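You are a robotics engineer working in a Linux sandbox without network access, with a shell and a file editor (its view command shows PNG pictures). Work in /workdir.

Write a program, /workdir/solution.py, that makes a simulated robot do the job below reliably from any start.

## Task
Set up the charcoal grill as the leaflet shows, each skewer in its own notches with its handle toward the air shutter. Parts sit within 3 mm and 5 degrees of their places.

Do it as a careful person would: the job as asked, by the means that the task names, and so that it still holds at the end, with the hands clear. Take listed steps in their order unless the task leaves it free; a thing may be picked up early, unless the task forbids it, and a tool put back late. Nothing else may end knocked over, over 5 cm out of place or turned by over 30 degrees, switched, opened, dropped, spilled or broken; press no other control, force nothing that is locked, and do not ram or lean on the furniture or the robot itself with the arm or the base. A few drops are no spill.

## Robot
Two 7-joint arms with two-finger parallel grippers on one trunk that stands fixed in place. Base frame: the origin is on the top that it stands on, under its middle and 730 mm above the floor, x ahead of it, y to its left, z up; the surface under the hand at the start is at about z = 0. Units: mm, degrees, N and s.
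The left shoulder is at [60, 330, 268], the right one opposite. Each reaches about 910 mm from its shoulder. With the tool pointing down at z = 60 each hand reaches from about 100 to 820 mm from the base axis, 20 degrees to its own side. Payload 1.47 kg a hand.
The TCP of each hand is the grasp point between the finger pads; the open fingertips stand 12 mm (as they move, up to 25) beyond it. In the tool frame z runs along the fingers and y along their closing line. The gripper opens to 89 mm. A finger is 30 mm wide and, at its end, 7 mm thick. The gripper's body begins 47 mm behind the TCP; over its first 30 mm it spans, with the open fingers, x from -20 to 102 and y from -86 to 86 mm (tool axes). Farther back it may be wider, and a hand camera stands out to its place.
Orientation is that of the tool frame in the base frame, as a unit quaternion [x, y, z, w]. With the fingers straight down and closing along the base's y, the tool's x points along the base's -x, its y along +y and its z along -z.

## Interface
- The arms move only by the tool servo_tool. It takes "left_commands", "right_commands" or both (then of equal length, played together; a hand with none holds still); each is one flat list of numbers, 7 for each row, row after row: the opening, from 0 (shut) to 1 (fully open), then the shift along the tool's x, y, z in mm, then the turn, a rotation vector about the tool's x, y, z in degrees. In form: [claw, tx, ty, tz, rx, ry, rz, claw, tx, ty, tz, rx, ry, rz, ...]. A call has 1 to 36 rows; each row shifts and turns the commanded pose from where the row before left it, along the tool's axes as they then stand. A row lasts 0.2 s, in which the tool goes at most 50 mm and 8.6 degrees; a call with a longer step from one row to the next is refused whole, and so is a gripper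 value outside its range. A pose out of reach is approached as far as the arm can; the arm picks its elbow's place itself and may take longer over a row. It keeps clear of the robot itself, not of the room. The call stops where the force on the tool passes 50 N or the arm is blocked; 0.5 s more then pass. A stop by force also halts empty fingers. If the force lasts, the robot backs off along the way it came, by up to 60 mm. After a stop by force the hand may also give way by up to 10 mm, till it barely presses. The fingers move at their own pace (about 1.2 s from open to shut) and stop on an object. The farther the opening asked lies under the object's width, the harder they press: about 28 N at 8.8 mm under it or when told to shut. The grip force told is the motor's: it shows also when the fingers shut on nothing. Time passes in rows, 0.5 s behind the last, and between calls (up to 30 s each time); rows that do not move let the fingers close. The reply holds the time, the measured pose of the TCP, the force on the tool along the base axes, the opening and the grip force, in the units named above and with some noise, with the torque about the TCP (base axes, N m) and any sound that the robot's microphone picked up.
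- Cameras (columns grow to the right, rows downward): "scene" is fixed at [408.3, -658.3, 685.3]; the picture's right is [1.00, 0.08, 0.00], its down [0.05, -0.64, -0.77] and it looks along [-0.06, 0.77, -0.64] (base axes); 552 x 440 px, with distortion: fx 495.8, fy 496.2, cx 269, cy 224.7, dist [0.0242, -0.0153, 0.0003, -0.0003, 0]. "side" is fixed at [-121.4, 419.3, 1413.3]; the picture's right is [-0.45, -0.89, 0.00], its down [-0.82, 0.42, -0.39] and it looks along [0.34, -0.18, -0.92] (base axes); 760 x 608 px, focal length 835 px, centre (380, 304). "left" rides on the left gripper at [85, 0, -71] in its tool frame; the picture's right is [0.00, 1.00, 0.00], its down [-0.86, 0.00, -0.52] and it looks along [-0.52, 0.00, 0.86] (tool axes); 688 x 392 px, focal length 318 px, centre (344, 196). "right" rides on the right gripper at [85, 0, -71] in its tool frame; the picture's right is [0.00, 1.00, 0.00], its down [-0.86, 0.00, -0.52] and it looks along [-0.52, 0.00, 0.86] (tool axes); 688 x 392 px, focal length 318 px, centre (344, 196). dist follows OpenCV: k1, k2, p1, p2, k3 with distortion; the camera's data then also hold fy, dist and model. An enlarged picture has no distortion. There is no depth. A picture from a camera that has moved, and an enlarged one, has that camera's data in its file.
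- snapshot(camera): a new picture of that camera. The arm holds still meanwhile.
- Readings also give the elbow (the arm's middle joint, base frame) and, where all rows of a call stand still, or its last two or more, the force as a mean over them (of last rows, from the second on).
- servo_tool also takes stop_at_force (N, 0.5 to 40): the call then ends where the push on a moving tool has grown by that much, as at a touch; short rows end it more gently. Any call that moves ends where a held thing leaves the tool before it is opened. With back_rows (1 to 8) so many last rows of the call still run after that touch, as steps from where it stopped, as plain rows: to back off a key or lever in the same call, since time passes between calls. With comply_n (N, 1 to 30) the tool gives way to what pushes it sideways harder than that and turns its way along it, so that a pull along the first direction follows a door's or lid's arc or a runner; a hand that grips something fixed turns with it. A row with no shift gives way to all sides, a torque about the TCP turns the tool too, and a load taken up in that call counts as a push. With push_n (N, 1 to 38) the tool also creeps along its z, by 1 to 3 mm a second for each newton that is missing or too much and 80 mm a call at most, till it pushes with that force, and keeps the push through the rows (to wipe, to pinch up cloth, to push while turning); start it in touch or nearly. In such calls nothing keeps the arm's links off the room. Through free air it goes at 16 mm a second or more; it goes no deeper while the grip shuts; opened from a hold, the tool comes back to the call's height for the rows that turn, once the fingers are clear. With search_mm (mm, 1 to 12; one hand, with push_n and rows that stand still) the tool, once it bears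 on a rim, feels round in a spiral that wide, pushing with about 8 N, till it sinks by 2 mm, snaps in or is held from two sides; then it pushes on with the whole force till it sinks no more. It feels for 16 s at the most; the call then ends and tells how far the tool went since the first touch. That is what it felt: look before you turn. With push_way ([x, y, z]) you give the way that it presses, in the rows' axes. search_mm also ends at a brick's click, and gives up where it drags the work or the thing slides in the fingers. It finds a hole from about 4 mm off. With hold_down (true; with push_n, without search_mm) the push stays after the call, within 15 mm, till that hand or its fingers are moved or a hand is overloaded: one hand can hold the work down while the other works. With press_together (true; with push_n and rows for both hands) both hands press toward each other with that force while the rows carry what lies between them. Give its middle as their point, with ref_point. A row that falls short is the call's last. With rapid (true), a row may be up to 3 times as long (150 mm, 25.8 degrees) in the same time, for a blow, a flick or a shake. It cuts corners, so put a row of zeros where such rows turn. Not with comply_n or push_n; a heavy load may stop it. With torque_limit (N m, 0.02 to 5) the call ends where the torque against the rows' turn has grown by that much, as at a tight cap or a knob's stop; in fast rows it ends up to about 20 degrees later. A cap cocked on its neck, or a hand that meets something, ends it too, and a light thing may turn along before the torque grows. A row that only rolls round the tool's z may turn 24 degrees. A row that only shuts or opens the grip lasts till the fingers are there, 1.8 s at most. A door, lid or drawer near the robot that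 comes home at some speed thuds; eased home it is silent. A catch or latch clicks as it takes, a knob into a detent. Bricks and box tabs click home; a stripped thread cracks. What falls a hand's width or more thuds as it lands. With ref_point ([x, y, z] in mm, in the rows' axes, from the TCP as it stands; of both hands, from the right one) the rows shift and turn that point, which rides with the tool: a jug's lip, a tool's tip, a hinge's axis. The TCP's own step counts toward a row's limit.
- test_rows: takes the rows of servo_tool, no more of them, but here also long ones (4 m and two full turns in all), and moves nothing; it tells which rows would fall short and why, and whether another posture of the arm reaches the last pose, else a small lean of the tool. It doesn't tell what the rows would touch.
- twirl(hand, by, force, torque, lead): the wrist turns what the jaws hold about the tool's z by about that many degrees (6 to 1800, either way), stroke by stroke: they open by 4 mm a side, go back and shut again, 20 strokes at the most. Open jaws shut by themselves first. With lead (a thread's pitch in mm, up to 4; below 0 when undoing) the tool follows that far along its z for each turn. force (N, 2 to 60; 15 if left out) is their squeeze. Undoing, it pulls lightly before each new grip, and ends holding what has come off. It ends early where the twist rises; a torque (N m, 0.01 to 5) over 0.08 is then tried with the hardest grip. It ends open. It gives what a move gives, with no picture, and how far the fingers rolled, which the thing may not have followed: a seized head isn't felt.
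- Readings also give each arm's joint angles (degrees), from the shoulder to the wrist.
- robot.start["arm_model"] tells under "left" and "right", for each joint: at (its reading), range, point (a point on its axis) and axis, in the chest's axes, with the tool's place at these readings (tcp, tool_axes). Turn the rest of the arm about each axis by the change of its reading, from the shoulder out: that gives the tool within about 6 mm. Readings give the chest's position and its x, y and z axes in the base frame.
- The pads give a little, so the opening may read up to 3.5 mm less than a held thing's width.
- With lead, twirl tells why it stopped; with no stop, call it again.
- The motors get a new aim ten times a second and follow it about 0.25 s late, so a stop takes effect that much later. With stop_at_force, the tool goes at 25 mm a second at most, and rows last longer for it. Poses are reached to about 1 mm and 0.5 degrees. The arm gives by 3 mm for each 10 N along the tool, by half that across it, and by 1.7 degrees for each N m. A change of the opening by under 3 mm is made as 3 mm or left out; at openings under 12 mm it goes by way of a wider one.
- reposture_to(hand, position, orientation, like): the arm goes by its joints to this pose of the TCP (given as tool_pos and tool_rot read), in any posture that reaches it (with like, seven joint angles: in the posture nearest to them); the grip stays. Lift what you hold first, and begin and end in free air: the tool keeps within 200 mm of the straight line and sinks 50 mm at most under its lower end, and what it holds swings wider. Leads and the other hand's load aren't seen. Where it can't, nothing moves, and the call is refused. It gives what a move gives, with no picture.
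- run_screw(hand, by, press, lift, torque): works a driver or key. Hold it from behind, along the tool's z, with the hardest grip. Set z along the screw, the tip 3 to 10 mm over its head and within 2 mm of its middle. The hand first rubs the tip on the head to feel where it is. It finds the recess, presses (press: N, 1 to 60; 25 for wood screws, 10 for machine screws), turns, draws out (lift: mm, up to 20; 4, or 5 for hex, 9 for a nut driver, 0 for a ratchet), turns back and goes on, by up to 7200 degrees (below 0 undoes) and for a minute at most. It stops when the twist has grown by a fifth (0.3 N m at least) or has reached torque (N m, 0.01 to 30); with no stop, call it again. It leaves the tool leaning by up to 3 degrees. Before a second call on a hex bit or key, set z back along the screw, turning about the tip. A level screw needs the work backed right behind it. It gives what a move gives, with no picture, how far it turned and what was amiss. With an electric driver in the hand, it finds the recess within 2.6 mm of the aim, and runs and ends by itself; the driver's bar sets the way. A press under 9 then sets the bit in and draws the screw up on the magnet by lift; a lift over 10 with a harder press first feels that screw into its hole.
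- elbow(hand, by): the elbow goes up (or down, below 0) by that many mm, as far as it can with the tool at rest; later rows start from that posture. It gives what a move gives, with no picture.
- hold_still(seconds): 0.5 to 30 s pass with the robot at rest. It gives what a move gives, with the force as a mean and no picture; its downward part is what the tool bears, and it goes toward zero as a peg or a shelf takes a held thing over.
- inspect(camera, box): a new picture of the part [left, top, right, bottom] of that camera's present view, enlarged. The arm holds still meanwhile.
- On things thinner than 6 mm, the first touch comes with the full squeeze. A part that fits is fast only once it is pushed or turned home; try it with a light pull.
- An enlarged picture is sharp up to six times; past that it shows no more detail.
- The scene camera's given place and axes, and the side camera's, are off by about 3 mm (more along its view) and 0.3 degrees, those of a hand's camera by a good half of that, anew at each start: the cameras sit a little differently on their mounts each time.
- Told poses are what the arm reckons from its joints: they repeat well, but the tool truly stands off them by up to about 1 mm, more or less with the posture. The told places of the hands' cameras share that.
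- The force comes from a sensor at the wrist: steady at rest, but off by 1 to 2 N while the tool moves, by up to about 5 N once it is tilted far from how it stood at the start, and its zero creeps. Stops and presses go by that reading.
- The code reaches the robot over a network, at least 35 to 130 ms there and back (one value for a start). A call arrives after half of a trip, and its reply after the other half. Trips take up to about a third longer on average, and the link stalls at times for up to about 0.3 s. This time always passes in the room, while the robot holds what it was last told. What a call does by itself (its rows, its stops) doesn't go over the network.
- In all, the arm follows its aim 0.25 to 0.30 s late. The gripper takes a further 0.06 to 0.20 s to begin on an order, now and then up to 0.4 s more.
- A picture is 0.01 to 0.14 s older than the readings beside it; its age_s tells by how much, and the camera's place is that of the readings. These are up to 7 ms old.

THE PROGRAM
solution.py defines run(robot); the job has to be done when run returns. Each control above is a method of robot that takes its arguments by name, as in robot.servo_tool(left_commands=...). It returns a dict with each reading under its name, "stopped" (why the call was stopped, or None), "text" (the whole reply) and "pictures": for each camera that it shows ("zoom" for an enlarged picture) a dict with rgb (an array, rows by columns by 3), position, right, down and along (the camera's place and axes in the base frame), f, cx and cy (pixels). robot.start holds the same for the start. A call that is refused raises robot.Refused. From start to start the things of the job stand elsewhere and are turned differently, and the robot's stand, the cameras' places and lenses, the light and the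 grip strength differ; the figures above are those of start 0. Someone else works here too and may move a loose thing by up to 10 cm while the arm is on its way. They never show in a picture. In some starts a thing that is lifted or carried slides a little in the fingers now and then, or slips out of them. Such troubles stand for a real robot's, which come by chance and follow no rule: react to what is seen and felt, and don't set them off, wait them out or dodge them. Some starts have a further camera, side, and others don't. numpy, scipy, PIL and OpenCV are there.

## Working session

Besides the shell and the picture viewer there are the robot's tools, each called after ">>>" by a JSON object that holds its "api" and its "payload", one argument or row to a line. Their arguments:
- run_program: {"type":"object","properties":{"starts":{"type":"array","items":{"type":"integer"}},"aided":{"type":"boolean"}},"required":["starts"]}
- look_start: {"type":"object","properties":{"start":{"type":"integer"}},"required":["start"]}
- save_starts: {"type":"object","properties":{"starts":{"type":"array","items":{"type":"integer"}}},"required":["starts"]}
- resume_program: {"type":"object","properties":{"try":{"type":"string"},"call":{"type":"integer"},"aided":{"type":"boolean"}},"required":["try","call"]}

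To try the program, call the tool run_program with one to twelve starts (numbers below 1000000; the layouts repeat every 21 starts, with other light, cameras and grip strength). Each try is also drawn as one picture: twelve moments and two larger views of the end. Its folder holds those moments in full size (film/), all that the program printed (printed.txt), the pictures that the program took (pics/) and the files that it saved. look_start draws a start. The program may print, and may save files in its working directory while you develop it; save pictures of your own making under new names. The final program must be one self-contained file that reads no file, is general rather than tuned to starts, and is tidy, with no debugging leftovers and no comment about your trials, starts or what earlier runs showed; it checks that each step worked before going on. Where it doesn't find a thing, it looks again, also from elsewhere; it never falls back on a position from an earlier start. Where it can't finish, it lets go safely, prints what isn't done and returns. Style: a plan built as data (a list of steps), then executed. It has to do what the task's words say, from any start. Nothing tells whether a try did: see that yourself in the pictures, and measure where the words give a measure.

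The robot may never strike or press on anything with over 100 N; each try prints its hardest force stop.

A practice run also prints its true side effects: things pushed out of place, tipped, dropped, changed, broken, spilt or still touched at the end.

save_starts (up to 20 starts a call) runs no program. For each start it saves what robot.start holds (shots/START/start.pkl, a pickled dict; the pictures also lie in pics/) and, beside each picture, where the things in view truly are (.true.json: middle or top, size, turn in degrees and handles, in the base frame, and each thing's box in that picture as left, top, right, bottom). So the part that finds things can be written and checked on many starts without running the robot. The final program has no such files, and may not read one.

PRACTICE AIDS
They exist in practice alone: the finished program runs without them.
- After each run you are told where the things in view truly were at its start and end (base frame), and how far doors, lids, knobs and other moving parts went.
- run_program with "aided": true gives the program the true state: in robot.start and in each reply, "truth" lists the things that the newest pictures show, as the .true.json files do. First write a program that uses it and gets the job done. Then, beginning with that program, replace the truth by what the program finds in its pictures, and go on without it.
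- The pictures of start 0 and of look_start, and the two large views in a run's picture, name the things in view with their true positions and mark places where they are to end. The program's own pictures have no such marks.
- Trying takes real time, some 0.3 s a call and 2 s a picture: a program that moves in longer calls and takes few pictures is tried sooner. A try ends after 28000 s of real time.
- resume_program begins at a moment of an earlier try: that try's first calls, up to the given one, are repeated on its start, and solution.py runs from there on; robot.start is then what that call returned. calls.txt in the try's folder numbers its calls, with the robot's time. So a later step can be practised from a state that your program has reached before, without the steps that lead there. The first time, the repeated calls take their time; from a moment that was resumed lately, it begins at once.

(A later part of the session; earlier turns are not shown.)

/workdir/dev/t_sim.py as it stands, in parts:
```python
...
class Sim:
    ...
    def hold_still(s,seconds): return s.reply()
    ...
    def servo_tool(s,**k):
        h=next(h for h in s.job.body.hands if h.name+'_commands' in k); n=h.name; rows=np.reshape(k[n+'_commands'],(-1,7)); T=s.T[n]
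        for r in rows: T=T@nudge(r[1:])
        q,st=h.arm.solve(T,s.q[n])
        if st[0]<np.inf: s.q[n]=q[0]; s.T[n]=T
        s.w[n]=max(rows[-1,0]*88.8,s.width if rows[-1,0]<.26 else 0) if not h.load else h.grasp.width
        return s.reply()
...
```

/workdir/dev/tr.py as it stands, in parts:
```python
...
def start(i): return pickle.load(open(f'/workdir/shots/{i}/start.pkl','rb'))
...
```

View /workdir/runs/064_start193/film.png

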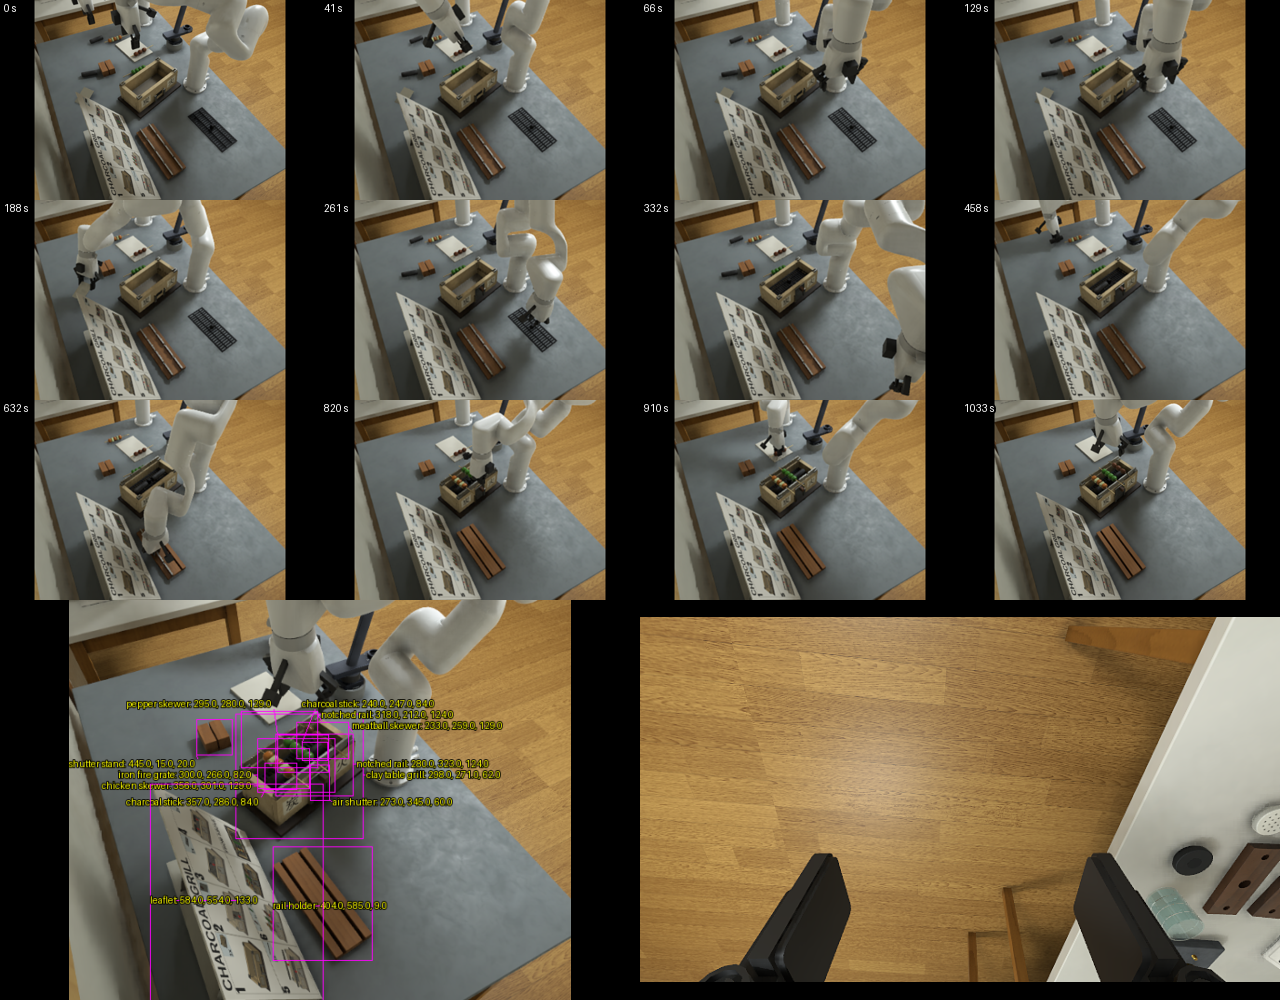

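```bash
cd /workdir && cat src/f_body.py; sed -n 490,530p runs/064_start193/calls.txt | tr '\n' ';'
```

```text
# ---------------------------------------------------------------- moving

# The arms travel above the low air, where a thing may have been moved to, and until the leaflet is found, above the far air.
LOW_AIR = (AS_IS, np.array([box((130, 900), 900, (0, 135))]))
FAR_AIR = (AS_IS, np.array([box((480, 900), 900, (0, 280))]))
LIGHT = 0.7         # N; the least squeeze that holds anything


def surroundings(right, left, back):
    """The walls and the next table's things, for a table with its ends at these y and its far edge at this x."""
    return [(AS_IS, np.array([b])) for b in (box((back - 7, 1200), 2000, (0, 1500)), box(1000, (left + 225, 2000), (0, 1500)),
                                             box((20, 1000), (right - 250, -2000), (0, 370)))]


class Trouble(Exception):
    """A try at a step went wrong; the step can be tried again."""
    tries = 1       # how many tries it uses up


class Lost(Trouble):
    tries = 4


class Refusal(Trouble):
    """The robot did not take a call."""


class Hand:
    """One arm with its gripper and its camera."""

    def __init__(self, name, start):
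        self.name, self.side = name, 1 if name == 'left' else -1
        self.arm = Arm(start['arm_model'][name], np.array(start['chest position']))
        self.mount, self.table_colour = CAMERA, None
        self.asked = FULL_OPENING
        self.load = self.grasp = None       # the thing held, and by which grasp
        self.grip = self.taken = None       # its pose in the tool frame now, and as it was taken
        self.read(start)

    def read(self, reply):
        self.tool = frame(reply[self.name + '_tool_pos'], *Rotation.from_quat(reply[self.name + '_tool_rot']).as_matrix().T)
        self.joints = np.array(reply[self.name + '_joint angles'])
        self.opening, self.squeeze = reply[self.name + '_grip_width'], reply[self.name + '_grip_force']
        self.force, self.moment = np.array(reply[self.name + '_ft_force']), np.array(reply[self.name + '_moment'])
        if self.load:
            self.load.pose = self.tool @ self.grip

    def pinches(self, grasp, squeeze):
        return grasp.width / 2 < self.opening < grasp.width + 3 and squeeze > LIGHT


class Body:
    """Moves the two arms clear of each other, the room and the things."""

    def __init__(self, robot):
        self.robot = robot
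        self.hands = [Hand(name, robot.start) for name in ('left', 'right')]
        self.things = []
        self.walls = surroundings(*NEAREST_ENDS, NEAREST_WALL)
        self.keep_off = [FAR_AIR, LOW_AIR]

    def other(self, hand):
        return next(other for other in self.hands if other is not hand)

    def holder(self, thing):
        return next((hand for hand in self.hands if hand.load is thing), None)

    def send(self, control, **arguments):
        """Calls a control of the robot and takes in its readings. Returns why it was stopped, or None."""
        try:
            reply = getattr(self.robot, control)(**arguments)
        except self.robot.Refused as reason:
            raise Refusal(f'{control} was refused: {reason}') from reason
        for hand in self.hands:
            hand.read(reply)
        trace(self, control, arguments, reply)  #D
        return reply['stopped']

    def call(self, control, **arguments):
        """As send, and makes sure that no load has been lost."""
        stopped = self.send(control, **arguments)
        for hand in self.hands:
            doubtful = hand.load and (not hand.pinches(hand.grasp, hand.squeeze) or 'left the tool' in (stopped or ''))
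            if doubtful and not hand.pinches(hand.grasp, 2.6 * self.mean_squeeze(hand)):
                thing, hand.load = hand.load, None
                thing.pose, thing.fallen = pose(thing.middle * [1, 1, 0]) @ thing.kind.rests[0], True
                raise Trouble(f'the {thing.name} slipped out of the fingers')
        return stopped

    def mean_squeeze(self, hand):
        readings = []
        while len(readings) < 2 or len(readings) < 5 and max(readings) < 5:
            self.send('hold_still', seconds=0.5)
            readings.append(hand.squeeze)
        note('squeeze', readings, hand.opening)  #D
        return np.mean(readings)

    def gaps(self, hand, joints, opening, other_joints=None, ignoring=(), avoiding=()):
        """For each posture, how far the gripper with its load and the arm are from the things, and both from the other arm."""
        other = self.other(hand)
        obstacles = [TABLE, TRUNK, other.arm.column, *self.walls, *avoiding,
                     *solids(thing for thing in self.things if thing is not hand.load and thing not in ignoring)]
        points, radii = hand_points(round(opening))
        if hand.load and hand.load not in ignoring:
            carried = apply(hand.grip, hand.load.kind.shape.points)
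            points, radii = np.vstack([points, carried]), np.r_[radii, np.zeros(len(carried))]
        tools, balls, sizes = hand.arm.link_spheres(joints)
        other_tool, other_balls, _ = other.arm.link_spheres(other.joints if other_joints is None else other_joints)
        obstacles.append((other_tool[0], GRIPPER))
        points = apply(tools, points)
        return np.array([clearance(obstacles + [hand.arm.column], points, radii), clearance(obstacles, balls, sizes),
                         np.minimum(ball_gaps(points[:, ::5], 10, other_balls[0], sizes), ball_gaps(balls, sizes, other_balls[0], sizes))])

    def room(self, hand, joints):
        """For each posture on a journey, the least distance from everything."""
        return self.gaps(hand, joints, hand.opening, avoiding=self.keep_off).min(0)

    def route(self, hand, goal):
        """The postures of the shortest free way that is found to the goal posture, or None."""
        @lru_cache(None)
        def free(a, b):
            steps = np.linspace(a, b, int(np.abs(np.subtract(b, a)).max() / 3) + 2)
            gaps = self.room(hand, steps)
            ramp = np.arange(len(steps)) * 2
            return (gaps >= np.minimum(np.minimum(gaps[0] + ramp, gaps[-1] + ramp[::-1]) - 2.5, 18)).all()

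        def higher(joints):
            tool = hand.arm.forward(joints)[0][0]
            postures, strains = hand.arm.solve([raised(tool, by) for by in (70, 150, 250)], joints)
            folded = [np.r_[joints[0], lean, 0, bend, 0, 180 - lean - bend, joints[6]] for lean, bend in FOLDED]
            return [tuple(q) for q in (joints, *postures[strains < np.inf], *folded)]

        if self.gaps(hand, goal, hand.opening).min() < -3:
            return None
        if free(tuple(hand.joints), tuple(goal)):
            return [goal]
        starts, ends = higher(hand.joints), higher(goal)
        ways = [(starts[0], a, b, ends[0]) for a in starts for b in ends]
        ways += [(starts[0], tuple(np.add(a, b) / 2), ends[0]) for a, b in zip(starts[:0:-1], ends[:0:-1])]
        ways += [(starts[0], (*a[:6], b[6]), ends[0]) for a, b in ((starts[0], ends[0]), (ends[0], starts[0]))]
        for way in sorted(ways, key=lambda way: norm(np.diff(way, axis=0) * EFFORT, axis=1).sum()):
            if all(self.room(hand, q)[0] > 18 for q in way[1:-1] if q not in (way[0], way[-1])) and all(map(free, way, way[1:])):
                return [np.array(b) for a, b in zip(way, way[1:]) if a != b]
        return None

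    def travel(self, hand, goal, joints=None):
        """Takes the tool to a pose by way of free air, in the given posture or the usual one.

        If it meets something, it goes back and keeps off that spot from then on."""
        if joints is None:
            joints, strain = (values[0] for values in hand.arm.solve(goal))
            if strain == np.inf:
                raise Trouble(f'the {hand.name} arm does not reach there')
        way = self.route(hand, joints)
        if way is None:
            raise Trouble(f'the {hand.name} arm has no free way')
        stations = []
        for a, b in zip([hand.joints, *way], way):
            stations += list(np.linspace(a, b, int(np.abs((b - a) * EFFORT).max() / 60) + 2)[1:])
        for station in stations:
            before = hand.joints
            stopped = self.swing(hand, station, goal if station is stations[-1] else None)
            if stopped:
                if 'left the tool' not in stopped:
                    self.keep_off.append((hand.tool, GRIPPER))
                    self.swing(hand, before)
                raise Trouble(f'the {hand.name} arm was stopped on its way: {stopped}')

    def swing(self, hand, joints, tool=None):
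        """Takes the arm to a posture near by, and the tool to just this pose. Returns why it was stopped, or None."""
        T = hand.arm.forward(joints)[0][0] if tool is None else tool
        try:
            return self.call('reposture_to', hand=hand.name, position=T[:3, 3].tolist(), like=joints.tolist(),
                             orientation=Rotation.from_matrix(T[:3, :3]).as_quat().tolist())
        except Refusal:
            note('refused')  #D
            return self.follow(hand, [*hand.arm.forward(np.linspace(hand.joints, joints, 8)[1:-1])[0], T])

    def follow(self, hand, poses, step=20.0, **options):
        """Moves the tool along straight lines through the poses, step mm a row. Returns why it was stopped, or None."""
        rows = []
        before = hand.tool  #D
        for A, B in zip([hand.tool, *poses], poses):
            whole = offset(A, B)
            count = max(1, math.ceil(max(norm(whole[:3]) / step, norm(whole[3:]) / 6)))
            between = [A @ nudge(whole * i / count) for i in range(count + 1)]
            rows += [[hand.asked / FULL_OPENING, *offset(a, b)] for a, b in zip(between, between[1:])]
        for first in range(0, len(rows), 36):
            stopped = self.call('servo_tool', **{hand.name + '_commands': np.ravel(rows[first:first + 36]).tolist()}, **options)
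            landed(hand, before, poses[-1], stopped, options)  #D
            if stopped:
                return stopped
        return None

    def move(self, hand, goal, step=20.0, **options):
        """Moves the tool straight through what should be free air."""
        stopped = self.follow(hand, [goal], step, **options)
        if stopped:
            raise Trouble(f'the {hand.name} arm was stopped: {stopped}')
        error = offset(hand.tool, goal)
        if norm(error[:3]) > 4 or norm(error[3:]) > 3:
            raise Trouble(f'the {hand.name} arm falls short')

    def adjust(self, hand, goal):
        """Takes out what is left of the arm's own error."""
        for _ in range(4):
            error = offset(hand.tool, goal)
            if norm(error[:3]) > 0.7 or norm(error[3:]) > 0.3:
                self.move(hand, goal)

    def press(self, hand, goal, step):
        """Moves the tool level to a goal while it presses lightly down."""
        self.follow(hand, [goal], step, push_n=3, push_way=(-hand.tool[2, :3]).tolist())

    def feel_down(self, hand):
        """Presses the load lightly down and feels round until it sinks in."""
        self.call('servo_tool', **{hand.name + '_commands': [hand.asked / FULL_OPENING, 0, 0, 0, 0, 0, 0] * 3},
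                  push_n=4, search_mm=3, push_way=(-hand.tool[2, :3]).tolist())

    def set_fingers(self, hand, opening):
        hand.asked = opening
        self.call('servo_tool', **{hand.name + '_commands': [opening / FULL_OPENING, 0, 0, 0, 0, 0, 0]})

    def parking(self, hand):
        """The posture in which an arm is out of the other one's way and sight."""
        postures = np.array([(hand.arm.sense * hand.side * turn, lean, 0, bend, 0, 180 - lean - bend, hand.joints[6])
                             for turn, lean, bend in PARKED])
        room = clearance(self.walls, apply(hand.arm.forward(postures)[0], hand_points(FULL_OPENING)[0]))
        return postures[np.argmax(np.minimum(room, 30))]

    def park(self, hand):
        joints = self.parking(hand)
        if np.abs(joints - hand.joints).max() > 10:
            self.travel(hand, hand.arm.forward(joints)[0][0], joints)

    def reach(self, hand, goals, costs):
        """Takes the tool to the one of the goals that costs least, with the way there. Tells whether it could."""
        joints, strains = hand.arm.solve(goals)
        totals = costs + strains + norm((joints - hand.joints) * EFFORT, axis=1) / 80
        for i in np.argsort(totals)[:25]:
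            if totals[i] < np.inf and self.room(hand, joints[i])[0] > 18 and self.route(hand, joints[i]):
                self.travel(hand, goals[i], joints[i])
                return True
        return False
490 867.6 s reposture_to;491 869.7 s reposture_to;492 872.5 s reposture_to;493 873.8 s hold_still;494 873.9 s snapshot;495 875.7 s servo_tool;496 880.6 s servo_tool;497 881.9 s hold_still;498 882.0 s snapshot;499 882.9 s servo_tool;500 883.8 s servo_tool;501 884.6 s servo_tool;502 885.5 s servo_tool;503 888.4 s servo_tool;504 889.6 s servo_tool;505 890.9 s hold_still;506 892.0 s hold_still;507 893.1 s hold_still;508 894.2 s hold_still;509 895.3 s hold_still;510 896.3 s servo_tool;511 897.4 s servo_tool;512 898.5 s hold_still;513 899.6 s hold_still;514 900.7 s hold_still;515 901.8 s hold_still;516 902.9 s hold_still;517 904.0 s servo_tool;518 905.4 s servo_tool;519 906.5 s hold_still;520 907.7 s hold_still;521 908.8 s hold_still;522 909.9 s hold_still;523 911.0 s hold_still;524 912.1 s servo_tool;525 913.8 s servo_tool;526 914.9 s hold_still;527 916.0 s hold_still;528 917.1 s hold_still;529 918.2 s hold_still;530 919.3 s hold_still;
```

```bash
cd /workdir && sed -n 100,231p src/c_things.py; cat dev/hooks.py; cat dev/res.py
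```

```text
    twins: tuple = (AS_IS,)         # poses in which it looks and works the same
    wobble: tuple = (0.1, 0.1)      # likely tilt about x and y of that surface, degrees
    levels: tuple = ()              # heights at which other things may lie on it
    grasps: tuple = ()
    spills: tuple = ()              # how else it may lie after a fall
    round: bool = False             # it looks the same however it has rolled about y
    play: float = 2.0               # how far it is likely to turn between the fingers, degrees

    @property
    def sides(self):
        return self.rests[:1] + self.spills

    @cached_property
    def leans(self):
        """How it may stand against something, steeply tilted from its flattest side."""
        leans, side = [], self.sides[-1]
        for axis, way in itertools.product((0,) if self.round else (0, 1), (1, -1)):
            length = np.ptp(apply(side, self.shape.points)[:, 1 - axis])
            for tilt in np.arange(38, 91 if self.round else 160, np.clip(1100 / length, 12, 20)):
                T = pose((0, 0, 0), *np.roll((way * tilt, 0), axis)) @ side
                if all(norm(T[2, :3] - (U @ twin)[2, :3]) > 0.15 for U in (*self.sides, *leans) for twin in self.twins):
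                    leans.append(self.grounded(T))
        return leans

    def tilt(self, T):
        """By how many degrees a pose is off lying on the nearest side."""
        return math.degrees(math.acos(min(max(T[2, :3] @ (side @ twin)[2, :3] for side in self.sides for twin in self.twins), 1)))

    def grounded(self, T):
        """The pose, turned as T, in which the thing touches the ground and has its middle over the origin."""
        return pose(-np.r_[apply(T, self.shape.middle)[:2], apply(T, self.shape.points)[:, 2].min()]) @ T

    @property
    def tall(self):
        return np.ptp(self.shape.points, axis=0).min() > 45

    @property
    def radius(self):
        return norm(self.shape.points, axis=1).max()


@dataclass(eq=False)
class Thing:
    name: str
    kind: Kind
    pose: np.ndarray                # where it was last seen
    seated: bool = False            # it has been put into the grill
    fallen: bool = False            # it may lie on any side, and on anything

    @property
    def middle(self):
        return apply(self.pose, self.kind.shape.middle)


def solids(things):
    """The things as obstacles and screens."""
    return [(thing.pose, thing.kind.shape.cores) for thing in things]


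def skewer_kind(shape, holds):
    return Kind(shape, tuple(pose((0, 0, 13), x=tilt) for tilt in (0, 10, -10)), wobble=(3, 0.01), grasps=holds, round=True)


def stick_grasps():
    """A firm skewer is held by its bare stick: best by the handle, with the camera over the food."""
    holds = grasps((0, -82, -6), [X], 3.4) + grasps((0, -92, -6), [X], 3.4, 2)
    for y in (-85, -66, 64):
        holds += grasps((0, y, -6), [X, -X], 3.4, ASIDE) + grasps((0, y, -4), [X, -X], 3.4, ASIDE + 2, (25, -25))
    return holds


def soft_grasps():
    """Soft meat is crushed wherever the skewer is pinched hard, so two balls are held with about 1 N."""
    return [g for y in (-15, 15) for z, cost, rolls in ((-7, 0, [0]), (-6, ASIDE, [12, -12]), (-3, ASIDE + 2, [22, -22]))
            for g in grasps((0, y, z), [X, -X], 25, cost, rolls, soft=True)]


def charcoal_grasps():
    """A stick is held round its middle. Beside a wall it is taken aslant or by its ends."""
    holds = grasps((0, 0, -5), [X, -X], 26) + grasps((0, 0, -3), [X, -X], 27, ASIDE, (15, -15, 25, -25, 38, -38))
    for x, (z, cost) in itertools.product((0, 6, -6), ((-5, 5), (2, 8))):
        holds += grasps((x, 0, z), [Y, -Y], 84, ASIDE + cost)
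    return holds


def shutter_kind():
    """The shutter is held by its side edges: best from behind and so high up that its foot can enter the guides.

    One that lies on its back is taken by its knob and passed to the other hand."""
    knob_down, knob_up = pose((0, 44, 1.4), x=72.8), pose((0, -46, 1.5), x=-90)
    behind = tuple(Grasp(frame(corner, -Y, -X, -Z) @ pose(y=lean) @ pose((15.5, 0, -fingertip(64))), 64, ((lean - 44) / 7) ** 2)
                   for lean, corner in ((42, (0, -3, 68)), (50, (0, -5.5, 66)), (58, (0, -9, 65))))
    holds = [*behind, *when_lying(knob_up, grasps((0, 35, 12), [X, -X], 14, tilts=(0,), successors=behind)),
             *when_lying(knob_up, grasps((0, 35, 10), [X, -X], 14, ASIDE) + grasps((0, 35.4, 10), [Y, -Y], 18, ASIDE))]
    for y, z, cost, rolls in ((-36, 10, 0, [0]), (-15, 5, 0, [0]), (5, 3.5, 0, [0]), (22, 3, 2, [0]), (-25, 11, 3, [10, -10])):
        holds += when_lying(knob_down, grasps((0, y, z), [X, -X], 64, ASIDE + cost, rolls, axis=21))
    for x, z, turn in ((24, 92, 0), (-24, 92, 0), (0, 0, 180), (-32, 40, 90), (32, 40, -90)):
        holds += pinches((x, 0, z), turn, 3)
    return Kind(Shape(('polished', [box(32, 1.5, (0, 92), 0.4)]), ('meat', [box(7, (-24, -1.5), (72.4, 90.4), 1.5)])),
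                (knob_down,), wobble=(1, 1), grasps=holds, spills=(knob_up,), play=0.5)


def rail_kind():
    """A rail is held by its faces. One that lies flat is taken by its edges and passed to the other hand."""
    flat = pose((0, -12, 3), x=-90)
    holds = [g for x in (0, 30, -30) for g in grasps((x, 0, 12), [Y, -Y], 6, abs(x) / 20)]
    for way in (1, -1):
        successors = tuple(grasps((-45 * way, 0, 10), [way * Y], 6, tilts=(0, -15)))
        holds += when_lying(flat, grasps((42 * way, 0, 3.5), [-way * Y], 24, tilts=(0,), successors=successors, deep=True))
    for x in (0, 30, -30, 85, -85):
        holds += when_lying(flat, grasps((x, 0, 3.5), [Y, -Y], 24, ASIDE + abs(x) / 10, tilts=(0,), deep=True))
    for x, (z, turn) in itertools.product((30, -30, 100, -100), ((24, 0), (0, 180))):
        holds += pinches((x, 0, z), turn, 6)
    return Kind(rail_shape(), twins=BOTH_WAYS, wobble=(0.5, 0.2), grasps=holds, spills=(flat,))


ASIDE = 20      # the cost of a grasp that serves only to lay a thing out in the open
BOTH_WAYS = (AS_IS, HALF_TURN)
GRILL = Kind(grill_shape())
LEAFLET = Kind(leaflet_shape(), (pose((0, 0, 5), x=60),))
HOLDER = Kind(slotted_shape(125, 17, 8, ((-45, -27.6), (-20.4, 20.4), (27.6, 45))), twins=BOTH_WAYS, levels=(8.5,))
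STAND = Kind(slotted_shape(40, 40, 10, ((-35, -2.3), (2.3, 35))), twins=BOTH_WAYS)
PLATE = Kind(Shape(('white', [box(105, 70, (0, 9), 2)]), bulk=[box(102, 67, (-30, 1))]), twins=BOTH_WAYS, levels=(8.5,))
SHUTTER = shutter_kind()
GRATE = Kind(grate_shape(), twins=BOTH_WAYS, wobble=(0.5, 0.3),
             grasps=grasps((0, 0, 13), [X, -X], 14) + grasps((0, 0, 15), [Y, -Y], 16, cost=0.5))
CHARCOAL = Kind(charcoal_shape(), (pose((0, 0, 13)),), BOTH_WAYS, (1, 0.01), grasps=charcoal_grasps(), round=True)
RAIL = rail_kind()
LEEK = ('leek', mirrored(box(11, (10.5, 24.5), 7, 6.5), 'y'), np.zeros((0, 13)))
CHICKEN = skewer_kind(skewer_shape('chicken', (-35.2, 0, 35.2), 13.1, 10.6, LEEK), stick_grasps())
PEPPER = skewer_kind(skewer_shape('pepper', (-33.8, -11.3, 11.3, 33.8), 13, 11.5), stick_grasps())
MEATBALL = skewer_kind(skewer_shape('meat', (-30.2, 0, 30.2), 12.3, 14.2), soft_grasps())


import pickle, time, traceback, sys
np.set_printoptions(precision=2, suppress=True, linewidth=220)
DEBUG = None
LOG = open('log.txt', 'w'); KEPT = []; STATE = dict(clock=0, truth={}, calls=0, cpu=time.process_time())
def note(*a):
    print(f"[{STATE['calls']} {STATE['clock']:.0f}s]", *[round(float(x), 2) if isinstance(x, (float, np.floating)) else x for x in a], file=LOG, flush=True)
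def trace(body, control, arguments, reply):
    STATE['clock'] = reply['clock']; STATE['calls'] += 1
    if reply['stopped'] and 'stop_at_force' not in arguments: note('STOPPED', control, reply['stopped'])
    with open('replies.txt', 'a') as f: print(STATE['calls'], control, {k: (len(v) // 7, np.round(v[:7], 2).tolist()) if 'commands' in k else v for k, v in arguments.items() if k not in ('like', 'position', 'orientation')}, reply['text'].replace('\n', ' | '), file=f)
def keep(eyes, hand, picture):
    STATE['calls'] += 1
    with open('kept.pkl', 'ab') as f:
        pickle.dump(dict(call=STATE['calls'], hand=hand.name, tool=picture.tool, opening=hand.opening, mount=hand.mount, table=hand.table_colour, joints=[h.joints for h in eyes.body.hands],
                         load=hand.load and eyes.things.index(hand.load), bounds=(eyes.low,eyes.high), walls=eyes.body.walls, things=[(t.name, t.pose, t.seated) for t in eyes.things]), f)
def landed(hand, before, goal, stopped, options):
    with open('landed.pkl', 'ab') as f: pickle.dump((STATE['calls'], hand.name, before, goal, hand.tool, stopped, options), f)
def report(thing, sureness):
    note('seen', thing.name, thing.pose[:3, 3].round(1), round(heading(thing.pose[:, 0]), 1), 'up', thing.pose[2, :3], sureness)
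_run = run
def run(robot):
    try: _run(robot)
    except Exception:
        print(traceback.format_exc()[-700:]); note(traceback.format_exc())
    note('cpu', time.process_time() - STATE['cpu'])
"""res.py RUN CALL TAIL : dev solution that restores the state kept at CALL and runs go(job) of TAIL"""
import sys,pickle,base64,subprocess,re
run,call,tail=sys.argv[1],int(sys.argv[2]),sys.argv[3]
f=open(f'/workdir/runs/{run}/kept.pkl','rb'); K=[]
while True:
    try: K.append(pickle.load(f))
    except EOFError: break
e=[k for k in K if k['call']<=call][-1]; print('call',e['call'])
st=pickle.load(open(f"/workdir/shots/{int(run.split('start')[1])%21}/start.pkl",'rb'))
e['arm_model']=st['arm_model']; e['cal']={k['hand']:(k['mount'],k['table']) for k in K if k['table'] is not None}
blob=base64.b64encode(pickle.dumps(e)).decode()
open('/tmp/tail.py','w').write(f'''
import base64
E=pickle.loads(base64.b64decode("{blob}"))
def _run(robot):
    class R:
        start={{**robot.hold_still(seconds=0.5),'arm_model':E['arm_model']}}
        def __getattr__(s,n): return getattr(robot,n)
    job=Job(R()); b=job.body; KIND={{n:k for n,k,*_ in SCENE}}; STATE['calls']=E['call']+1; STATE['base']=E['call']
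    job.things+=[Thing(t[0],KIND[t[0]],*t[1:]) for t in E['things']]
    job.eyes.low,job.eyes.high=E.get('bounds',(np.array([20,-500]),np.array([730,790]))); b.keep_off=[LOW_AIR]; b.walls=surroundings(job.eyes.low[1]-10,job.eyes.high[1]+10,{717 if int(run.split("start")[1])%21 in (7,9) else 767})
    for h in b.hands:
        h.mount,h.table_colour=E['cal'][h.name]
        if h.name==E['hand'] and E['load'] is not None:
            h.load=job.things[E['load']]; h.grip=h.taken=inv(h.tool)@h.load.pose; h.asked=0
            h.grasp=min(h.load.kind.grasps,key=lambda g:norm(offset(inv(g.tool),h.grip)))
    go(job,next(h for h in b.hands if h.name==E['hand']))
'''+open(tail).read())
subprocess.run(['python3','/workdir/dev/build.py','/tmp/tail.py'])
```

```bash
cd /workdir && cat > solution.py <<'EOF'
import numpy as np
def run(robot):
    print(robot.start['text'][:900])
    hand='right'
    def fingers(o):
        r=robot.servo_tool(**{hand+'_commands':[o/88.8,0,0,0,0,0,0]}); return r
    first=True
    for asked in np.arange(25,19.4,-0.5):
        if not first: fingers(asked+6)
        first=False
        r=fingers(asked); out=[(r[hand+'_grip_width'],r[hand+'_grip_force'])]
        for i in range(5):
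            r=robot.hold_still(seconds=0.5); out.append((r[hand+'_grip_width'],r[hand+'_grip_force']))
        print(asked,out,r[hand+'_ft_force'],r[hand+'_tool_pos'])
        if asked in (25,22,20): robot.snapshot(camera=hand)
EOF
ls runs/064_start193/pics | tail -12; for d in runs/06[3]_* runs/059_*; do echo $d $(grep -A40 "choose meatball" $d/log.txt | grep squeeze | sed -E 's/.*squeeze //' | tr '\n' ' '); done | cut -c1-420
```

```text
548_right.json
548_right.png
634_right.json
634_right.png
639_right.json
639_right.png
642_right.json
642_right.png
666_left.json
666_left.png
669_left.json
669_left.png
runs/063_start172 [0.1, 0.1, 0.1, 0.0, 0.0] 24.9 [0.0, 0.1, 0.0, 0.1, 0.0] 24.9 [1.1, 1.2, 1.1, 0.8, 1.1] 24.4 [1.4, 0.8, 1.2, 0.7, 1.1] 24.4
runs/063_start173 [0.6, 0.5, 1.0, 0.3, 0.5] 25.1 [0.8, 0.2, 1.1, 0.5, 0.4] 24.8 [1.3, 0.7, 1.7, 0.7, 1.0] 24.3 [0.6, 0.5, 1.0, 0.4, 1.1] 24.3 [0.9, 1.5, 1.1, 1.6, 0.8] 24.3 [1.0, 1.3, 0.7, 1.3, 0.8] 24.3
runs/063_start174 [0.1, 0.0, 0.0, 0.1, 0.0] 25.5 [1.4, 0.5, 0.9, 1.1, 0.9] 24.8 [0.8, 0.9, 0.8, 0.9, 0.8] 24.8 [1.1, 1.0, 1.2, 1.1, 1.2] 24.8 [1.2, 1.2, 0.5, 1.0, 0.7] 24.8
runs/063_start175 [0.1, 0.1, 0.0, 0.0, 0.1] 25.1 [1.3, 0.5, 0.8, 1.2, 1.2] 24.3 [0.6, 1.3, 0.8, 1.0, 0.7] 24.3 [0.6, 0.8, 0.5, 1.1, 0.7] 24.3 [0.7, 0.6, 1.0, 0.5, 1.1] 24.3 [1.0, 0.7, 1.8, 1.5, 0.8] 24.3 [0.5, 0.9, 0.1, 0.4, 0.5] 24.8 [0.7, 0.2, 1.0, 0.6, 0.5] 25.1 [0.3, 0.4, 0.9, 0.6, 1.0] 24.3 [0.5, 0.3, 1.0, 1.7, 0.4] 23.5 [0.7, 1.2, 1.1, 0.1, 0.8] 23.5 [0.8, 0.9, 1.0, 1.3, 1.4] 23.5 [1.0, 1.4, 1.0, 1.2, 0.9] 23.5
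runs/063_start176 [0.3, 0.0, 0.0, 0.0, 0.0] 24.8 [0.0, 0.1, 0.1, 0.0, 0.2] 24.8 [0.9, 0.8, 0.8, 0.8, 0.5] 24.4 [0.8, 0.6, 1.1, 1.4, 1.2] 24.4 [0.6, 0.9, 0.7, 1.3, 1.3] 24.4 [1.4, 0.9, 1.0, 1.5, 1.1] 24.4 [0.6, 0.6, 1.2, 0.7, 1.4] 24.4 [0.9, 0.9, 0.3, 1.1, 1.3] 24.4 [0.5, 1.4, 1.0, 1.2, 0.9] 24.4
runs/063_start177 [0.6, 0.8, 0.5, 1.0, 0.5] 24.8 [0.1, 0.0, 0.1, 0.6, 0.0] 24.8 [1.1, 1.1, 1.2, 0.7, 1.4] 24.4 [1.3, 1.2, 0.6, 0.9, 1.0] 24.4 [0.3, 1.1, 1.6, 1.7, 0.8] 24.4
runs/063_start178 [0.5, 0.7, 1.1, 0.1, 0.3] 24.8 [0.7, 0.6, 0.3, 0.0, 0.1] 24.8 [1.0, 1.0, 0.9, 0.6, 0.6] 24.5 [0.8, 1.3, 0.7, 1.1, 1.4] 24.5 [1.0, 1.1, 1.0, 1.4, 1.1] 24.5 [1.0, 1.4, 1.6, 0.9, 0.9] 24.5 [0.8, 0.6, 0.5, 0.5, 0.5] 24.5
runs/063_start179 [0.0, 0.1, 0.1, 0.1, 0.1] 25.2 [1.5, 1.5, 0.4, 0.5, 1.0] 24.4 [1.0, 1.0, 0.8, 0.7, 1.1] 24.4 [1.4, 1.0, 0.9, 1.0, 1.3] 24.4 [1.2, 0.9, 1.0, 1.0, 1.1] 24.4 [0.8, 1.1, 1.1, 0.8, 1.2] 24.4 [0.9, 0.3, 1.0, 0.2, 1.3] 24.4
runs/063_start180 [1.2, 0.0, 0.2, 0.4, 0.4] 24.8 [0.5, 0.3, 0.4, 0.2, 0.2] 24.8 [0.8, 0.9, 1.5, 1.5, 0.9] 24.5 [0.6, 1.7, 1.2, 1.2, 0.5] 24.5 [1.2, 0.5, 1.2, 0.9, 1.3] 24.5 [1.7, 0.6, 0.8, 1.2, 0.9] 24.5
runs/063_start181 [0.2, 0.2, 0.2, 0.9, 0.4] 24.9 [0.7, 0.2, 0.5, 0.2, 0.1] 24.9 [0.2, 0.7, 0.4, 1.2, 0.6] 24.4 [0.7, 1.0, 0.7, 0.8, 0.9] 23.5 [0.3, 1.1, 0.6, 0.2, 1.1] 23.5 [0.4, 0.8, 1.2, 0.3, 1.2] 23.5
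runs/063_start182 [1.0, 0.7, 1.3, 0.1, 1.1] 24.8 [0.7, 0.8, 1.2, 0.3, 0.9] 24.8 [0.7, 0.9, 0.1, 0.4, 0.3] 24.8 [0.9, 0.7, 1.0, 0.9, 0.9] 24.8 [1.0, 0.7, 1.0, 0.8, 0.5] 24.8 [1.0, 0.5, 1.0, 0.7, 0.6] 24.8 [0.8, 0.9, 0.6, 0.5, 0.7] 24.8 [0.1, 0.0, 0.0, 0.1, 0.0] 25.6 [1.1, 0.6, 1.0, 0.7, 1.5] 24.8 [0.7, 1.1, 1.0, 1.4, 0.7] 24.8 [0.9, 1.0, 1.1, 1.0, 1.6] 24.8 [0.9, 1.1, 0.8, 0.9, 1.0] 24.8 [0.7, 0.9, 1.1, 1.5, 0.7] 24.8
runs/063_start183 [0.1, 0.1, 0.4, 0.9, 0.0] 24.7 [0.2, 0.1, 0.4, 0.1, 0.1] 24.7 [1.2, 1.2, 1.1, 1.2, 1.2] 24.3 [1.0, 1.1, 1.0, 0.6, 0.6] 24.3 [0.8, 1.4, 1.1, 0.8, 0.3] 24.3 [0.6, 0.1, 0.2, 0.2, 0.0] 23.9 [1.3, 1.6, 1.3, 0.9, 1.4] 25.1 [1.1, 0.8, 1.1, 0.7, 0.7] 25.1 [0.8, 1.2, 1.0, 0.6, 1.6] 25.1 [1.4, 1.0, 0.4, 0.7, 1.1] 25.1
runs/059_start160 [0.0, 0.1, 0.1, 0.0, 0.1] 24.9 [0.1, 0.0, 0.1, 0.1, 0.1] 24.9 [0.2, 1.3, 1.3, 1.1, 0.9] 24.3 [0.7, 1.4, 1.7, 1.8, 0.8] 24.3 [1.5, 0.9, 1.5, 0.9, 0.9] 24.3 [1.7, 1.0, 1.4, 1.0, 0.9] 24.3 [1.2, 1.2, 1.1, 1.3, 1.4] 24.3
runs/059_start161 [0.3, 0.1, 0.9, 0.2, 0.4] 25.1 [1.4, 0.8, 1.2, 1.0, 0.8] 24.4 [1.2, 0.7, 0.2, 0.9, 0.4] 24.4 [1.0, 1.3, 0.9, 0.6, 1.1] 24.4 [1.0, 0.5, 0.3, 0.9, 0.7] 24.4 [1.2, 0.7, 0.6, 0.6, 0.8] 24.4
runs/059_start162 [0.7, 0.0, 0.4, 0.4, 0.6] 24.8 [0.0, 0.0, 0.1, 0.1, 0.0] 24.8 [0.7, 1.2, 1.1, 0.9, 0.7] 24.4 [0.6, 1.3, 1.1, 1.1, 1.4] 24.4 [1.0, 1.0, 0.7, 0.6, 0.4] 24.0 [0.5, 0.0, 0.6, 1.4, 0.8] 24.0 [0.1, 0.5, 0.1, 0.3, 0.7] 24.0 [0.6, 0.1, 0.5, 0.9, 0.2] 24.0 [0.3, 1.1, 0.7, 0.6, 1.4] 24.4 [0.7, 0.3, 0.8, 0.8, 1.2] 24.4 [0.1, 0.1, 0.1, 0.1, 0.1] 24.0 [0.4, 0.0, 0.3, 0.2, 0.2] 24.8 [0.0, 0.2, 0.2, 0.1, 0.1] 24.8
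runs/059_start163 [1.0, 0.8, 0.7, 0.8, 0.7] 25.2 [0.7, 0.3, 0.8, 0.3, 0.8] 25.2 [0.1, 0.5, 1.2, 0.5, 0.9] 25.2 [0.8, 0.8, 0.8, 0.6, 0.2] 25.2 [1.1, 0.5, 1.0, 1.2, 1.0] 25.2 [0.5, 0.6, 0.9, 0.7, 0.8] 25.2 [0.7, 0.8, 0.9, 0.8, 0.4] 25.2 [1.1, 1.0, 1.1, 1.0, 0.9] 25.2 [0.9, 0.6, 1.2, 0.7, 0.4] 24.9 [0.4, 0.7, 0.9, 0.9, 1.2] 24.9 [1.0, 0.8, 0.6, 0.9, 0.7] 24.9 [0.2, 0.6, 0.6, 1.1, 1.3] 24.9 [0.7, 0.2, 0.8, 0.8, 0.5] 24.9
runs/059_start164 [0.1, 0.0, 0.1, 0.1, 0.0] 25.2 [0.3, 0.7, 0.4, 1.2, 1.4] 24.5 [0.9, 0.7, 0.6, 0.9, 1.3] 24.5 [0.7, 0.8, 1.1, 0.6, 0.8] 24.5 [0.8, 0.5, 0.9, 0.4, 0.1] 24.5
runs/059_start165 [0.6, 0.7, 0.0, 0.5, 0.7] 24.7 [0.6, 0.0, 0.3, 0.0, 0.1] 24.7 [1.0, 1.1, 0.3, 1.0, 0.9] 24.4 [0.7, 1.5, 0.8, 0.8, 0.4] 24.4 [0.9, 0.4, 0.6, 0.6, 1.2] 23.9 [0.0, 0.9, 0.8, 0.3, 0.9] 23.9 [0.9, 0.1, 0.4, 1.1, 0.2] 23.9 [0.6, 0.4, 0.7, 0.2, 0.5] 23.9
runs/059_start166 [0.1, 0.0, 0.1, 0.1, 0.0] 25.2 [1.5, 1.0, 1.1, 0.9, 1.4] 24.9 [0.7, 1.5, 1.4, 1.4, 1.5] 24.9 [0.7, 1.2, 0.5, 0.8, 0.5] 24.9 [0.8, 1.3, 0.8, 1.7, 0.9] 24.9 [0.1, 0.2, 0.2, 0.6, 0.7] 24.4
runs/059_start167 [0.2, 0.8, 1.0, 1.1, 0.7] 24.8 [0.3, 0.7, 0.6, 0.5, 0.3] 24.8 [0.8, 1.2, 0.5, 0.9, 0.8] 24.8 [0.4, 0.5, 1.4, 0.4, 0.4] 24.8 [0.4, 0.3, 0.2, 0.6, 0.2] 24.8
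runs/059_start168 [0.2, 0.0, 0.1, 0.1, 0.0] 24.8 [0.1, 0.1, 0.0, 0.1, 0.2] 24.8 [0.7, 1.0, 0.7, 0.7, 0.1] 24.0 [0.9, 0.9, 0.4, 0.8, 0.9] 23.6 [0.6, 0.8, 0.4, 1.0, 0.5] 23.6 [1.0, 1.0, 0.3, 1.1, 0.4] 23.6 [0.5, 0.6, 0.7, 0.6, 1.2] 23.6 [0.8, 0.6, 0.8, 0.6, 0.7] 23.6
runs/059_start169 [0.0, 0.1, 0.0, 0.1, 0.2] 25.2 [1.5, 1.2, 1.2, 1.0, 0.9] 24.4 [1.2, 0.9, 1.1, 1.4, 1.2] 24.4 [0.5, 0.6, 1.1, 0.7, 1.2] 24.4 [1.2, 0.9, 0.8, 1.2, 1.0] 24.4 [0.7, 1.6, 1.0, 1.0, 1.0] 24.4 [1.0, 1.0, 1.2, 1.2, 1.7] 24.4 [0.6, 0.5, 0.9, 1.0, 0.6] 24.4
runs/059_start170 [0.1, 0.1, 0.1, 0.7, 0.0] 24.9 [0.0, 0.2, 0.1, 0.0, 0.1] 24.9 [0.8, 1.2, 0.8, 1.0, 0.4] 24.3 [1.5, 1.2, 0.8, 1.1, 0.9] 24.3 [0.6, 0.3, 0.4, 0.8, 0.6] 24.3
runs/059_start171 [0.7, 0.7, 0.4, 0.9, 0.2] 24.8 [0.5, 0.6, 0.1, 0.4, 0.0] 24.8 [1.6, 1.8, 0.6, 0.8, 1.4] 24.4 [0.9, 0.8, 1.0, 0.8, 1.4] 24.4 [0.9, 1.4, 0.9, 1.3, 1.1] 24.4 [0.4, 0.9, 0.4, 0.9, 1.2] 24.4 [1.1, 0.9, 0.7, 0.9, 0.5] 24.1 [0.3, 0.6, 0.5, 0.2, 0.5] 24.1
```

>>> {"api": "resume_program", "payload": {
  "try": "064_start193",
  "call": 503,
  "aided": true
}}

```text
start 193: the program ran to its end; ended at 981 s after 86 calls; force stops 0; side effects: grill meatball broken; grill meatball is still touched; picture: runs/065_start193/film.png
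truly, at the start (base frame, mm): clay table grill middle [298.0, 271.0, 62.0], turned -161.0 degrees; iron fire grate middle [138.0, 595.0, 16.0], turned 99.0 degrees; air shutter middle [611.0, 152.0, 4.0], turned -55.0 degrees; notched rail middle [380.0, 582.0, 20.0], turned -83.0 degrees; charcoal stick middle [544.0, 5.0, 13.0], turned 168.0 degrees; notched rail middle [428.0, 588.0, 20.0], turned -83.0 degrees; charcoal stick middle [417.0, -267.0, 13.0], turned -172.0 degrees; chicken skewer middle [296.0, -222.0, 13.0], turned 92.0 degrees; pepper skewer middle [302.0, 102.0, 13.0], turned 97.0 degrees; meatball skewer middle [208.0, -28.0, 21.0], turned -78.0 degrees; shutter stand middle [445.0, 15.0, 20.0], turned -90.0 degrees; skewer plate middle [236.0, -91.0, 5.0], turned -78.0 degrees
truly, at the end (base frame, mm): clay table grill middle [298.0, 271.0, 62.0], turned -161.0 degrees; iron fire grate middle [300.0, 266.0, 82.0], turned 19.0 degrees; air shutter middle [273.0, 345.0, 60.0], turned -161.0 degrees; notched rail middle [318.0, 212.0, 124.0], turned -161.0 degrees; charcoal stick middle [357.0, 286.0, 84.0], turned -162.0 degrees; notched rail middle [280.0, 323.0, 124.0], turned -161.0 degrees; charcoal stick middle [240.0, 247.0, 84.0], turned -161.0 degrees; chicken skewer middle [356.0, 301.0, 129.0], turned 19.0 degrees; pepper skewer middle [295.0, 280.0, 129.0], turned -161.0 degrees; meatball skewer middle [208.0, -29.0, 22.0], turned -78.0 degrees; skewer plate middle [236.0, -91.0, 5.0], turned -78.0 degrees; shutter stand middle [445.0, 15.0, 20.0], turned -90.0 degrees
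clock: 888.4
left_tool_pos: [-236.8, 845.6, 312.2]
left_tool_rot: [-0.683, 0.731, 0.001, 0.001]
left_ft_force: [-0.3, 0.5, -0.3]
left_moment: [-0.09, -0.05, 0.0]
left_grip_width: 88.8
left_grip_force: 0.1
left_joint angles: [-116.7, 24.8, -4.5, 70.4, 1.9, 84.8, 145.1]
left_elbow: [-20.0, 480.0, 512.1]
right_tool_pos: [235.8, -22.5, 38.1]
right_tool_rot: [0.994, 0.109, -0.003, 0.001]
right_ft_force: [0.1, -0.2, -0.3]
right_moment: [0.06, 0.03, -0.02]
right_grip_width: 36.4
right_grip_force: 0.1
right_joint angles: [56.5, 1.5, 3.7, 152.6, 0.4, 26.3, 47.3]
right_elbow: [90.1, -277.8, 560.1]
right joints allow a turn about the tool's z of: [120.0, -220.0]
chest position: [-0.2, -0.0, 267.9]
chest axes: [[1.0, 0.0, 0.0], [0.0, 1.0, 0.0], [0.0, 0.0, 1.0]]
25.0 [(25.2, 0.1), (25.2, 0.1), (25.2, 0.1), (25.2, 0.0), (25.2, 0.0), (25.2, 0.0)] [0.1, -0.3, -0.3] [235.9, -22.3, 38.2]
24.5 [(24.4, 0.3), (24.4, 1.2), (24.4, 0.6), (24.4, 1.0), (24.4, 0.2), (24.4, 0.5)] [0.0, -0.2, -0.1] [235.9, -22.3, 38.2]
24.0 [(24.8, 0.1), (24.8, 0.1), (24.8, 0.9), (24.8, 0.9), (24.8, 1.2), (24.8, 1.1)] [0.1, -0.3, -0.3] [235.9, -22.4, 38.1]
23.5 [(23.6, 0.1), (23.6, 0.1), (23.6, 0.1), (23.6, 0.0), (23.6, 0.2), (23.6, 0.1)] [0.1, -0.5, -0.3] [235.8, -22.4, 38.1]
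23.0 [(23.6, 0.0), (23.6, 0.1), (23.6, 0.1), (23.6, 0.0), (23.6, 0.1), (23.6, 0.2)] [0.1, -0.5, -0.2] [235.8, -22.4, 38.0]
22.5 [(22.8, 1.0), (22.8, 0.4), (22.8, 0.3), (22.8, 0.7), (22.8, 0.0), (22.8, 0.8)] [0.3, -0.3, -0.2] [235.8, -22.4, 37.9]
22.0 [(22.1, 0.9), (22.1, 1.0), (22.1, 0.3), (22.1, 0.4), (22.1, 0.2), (22.1, 0.0)] [0.2, -0.3, -0.2] [235.8, -22.5, 37.9]
21.5 [(19.2, 15.0), (21.6, 0.2), (21.6, 0.1), (21.6, 0.1), (21.6, 0.0), (21.6, 0.0)] [0.1, -0.3, -0.4] [235.8, -22.5, 37.8]
21.0 [(20.8, 0.9), (20.8, 0.1), (20.8, 0.1), (20.8, 1.1), (20.8, 0.8), (20.8, 0.9)] [0.3, -0.4, -0.2] [235.8, -22.5, 37.8]
20.5 [(21.1, 0.8), (21.1, 0.7), (20.8, 0.8), (20.8, 0.8), (21.1, 0.5), (21.1, 0.1)] [0.2, -0.4, -0.3] [235.7, -22.5, 37.7]
20.0 [(20.4, 1.1), (20.4, 1.2), (20.4, 0.7), (20.4, 0.4), (20.4, 1.4), (20.4, 1.0)] [0.2, -0.4, -0.2] [235.7, -22.5, 37.6]
19.5 [(19.9, 1.5), (19.9, 2.0), (19.9, 1.5), (19.9, 1.7), (19.9, 1.4), (19.9, 1.6)] [0.2, -0.3, 0.3] [235.5, -22.6, 38.7]
```

```bash
cd /workdir && ls runs/065_start193/pics | tail -8; cat > /tmp/m.py <<'EOF'
import cv2,glob,numpy as np
f=sorted(glob.glob('/workdir/runs/065_start193/pics/*_right.png'))[-4:]
print(f)
ims=[cv2.resize(cv2.imread(p)[120:392,150:540],None,fx=1.7,fy=1.7,interpolation=cv2.INTER_CUBIC) for p in f]
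while len(ims)<4: ims.append(ims[-1]*0)
cv2.imwrite('/workdir/v/a.png',np.vstack([np.hstack(ims[:2]),np.hstack(ims[2:])]))
EOF
dev/py /tmp/m.py
```

```text
561_right.json
561_right.png
605_right.json
605_right.png
635_right.json
635_right.png
['/workdir/runs/065_start193/pics/561_right.png', '/workdir/runs/065_start193/pics/605_right.png', '/workdir/runs/065_start193/pics/635_right.png']
```

View /workdir/v/a.png

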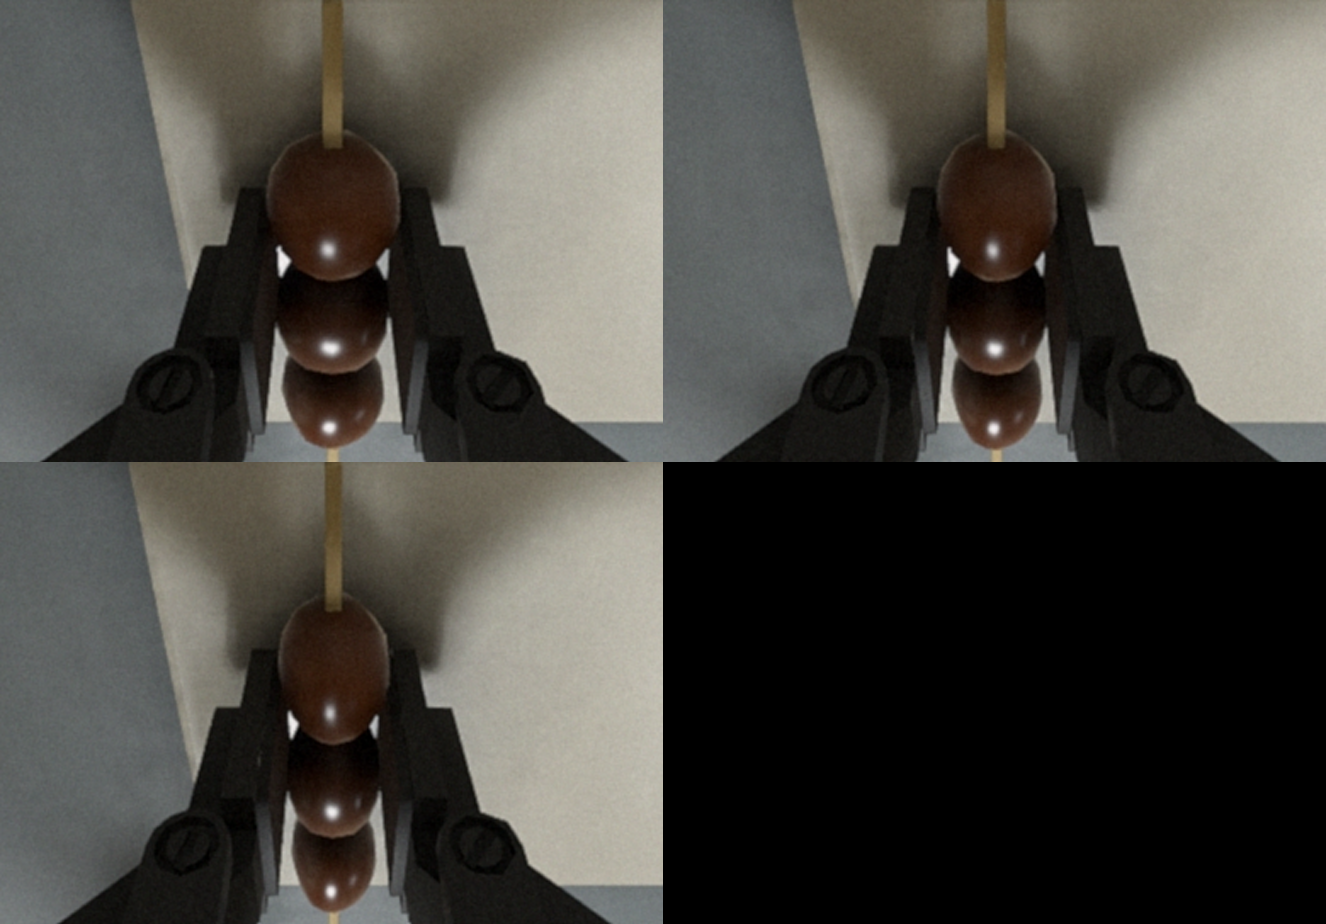

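```bash
cd /workdir && cat > solution.py <<'EOF'
import numpy as np
def run(robot):
    hand='right'
    def fingers(o):
        r=robot.servo_tool(**{hand+'_commands':[o/88.8,0,0,0,0,0,0]}); return r
    for asked in np.repeat([25.2,25,24.8,24.6,24.4,24.2,24.0,23.8,23.6],4):
        fingers(asked+6)
        r=fingers(asked); a=(r[hand+'_grip_width'],r[hand+'_grip_force']); out=[]
        for i in range(10):
            r=robot.hold_still(seconds=0.5); out.append((r[hand+'_grip_width'],r[hand+'_grip_force']))
        m=np.mean(out,0)
        print(asked,a,'%.2f %.2f sd %.2f'%(m[0],m[1],np.std(out,0)[1]))
EOF
echo
```

```text
(no output)
```

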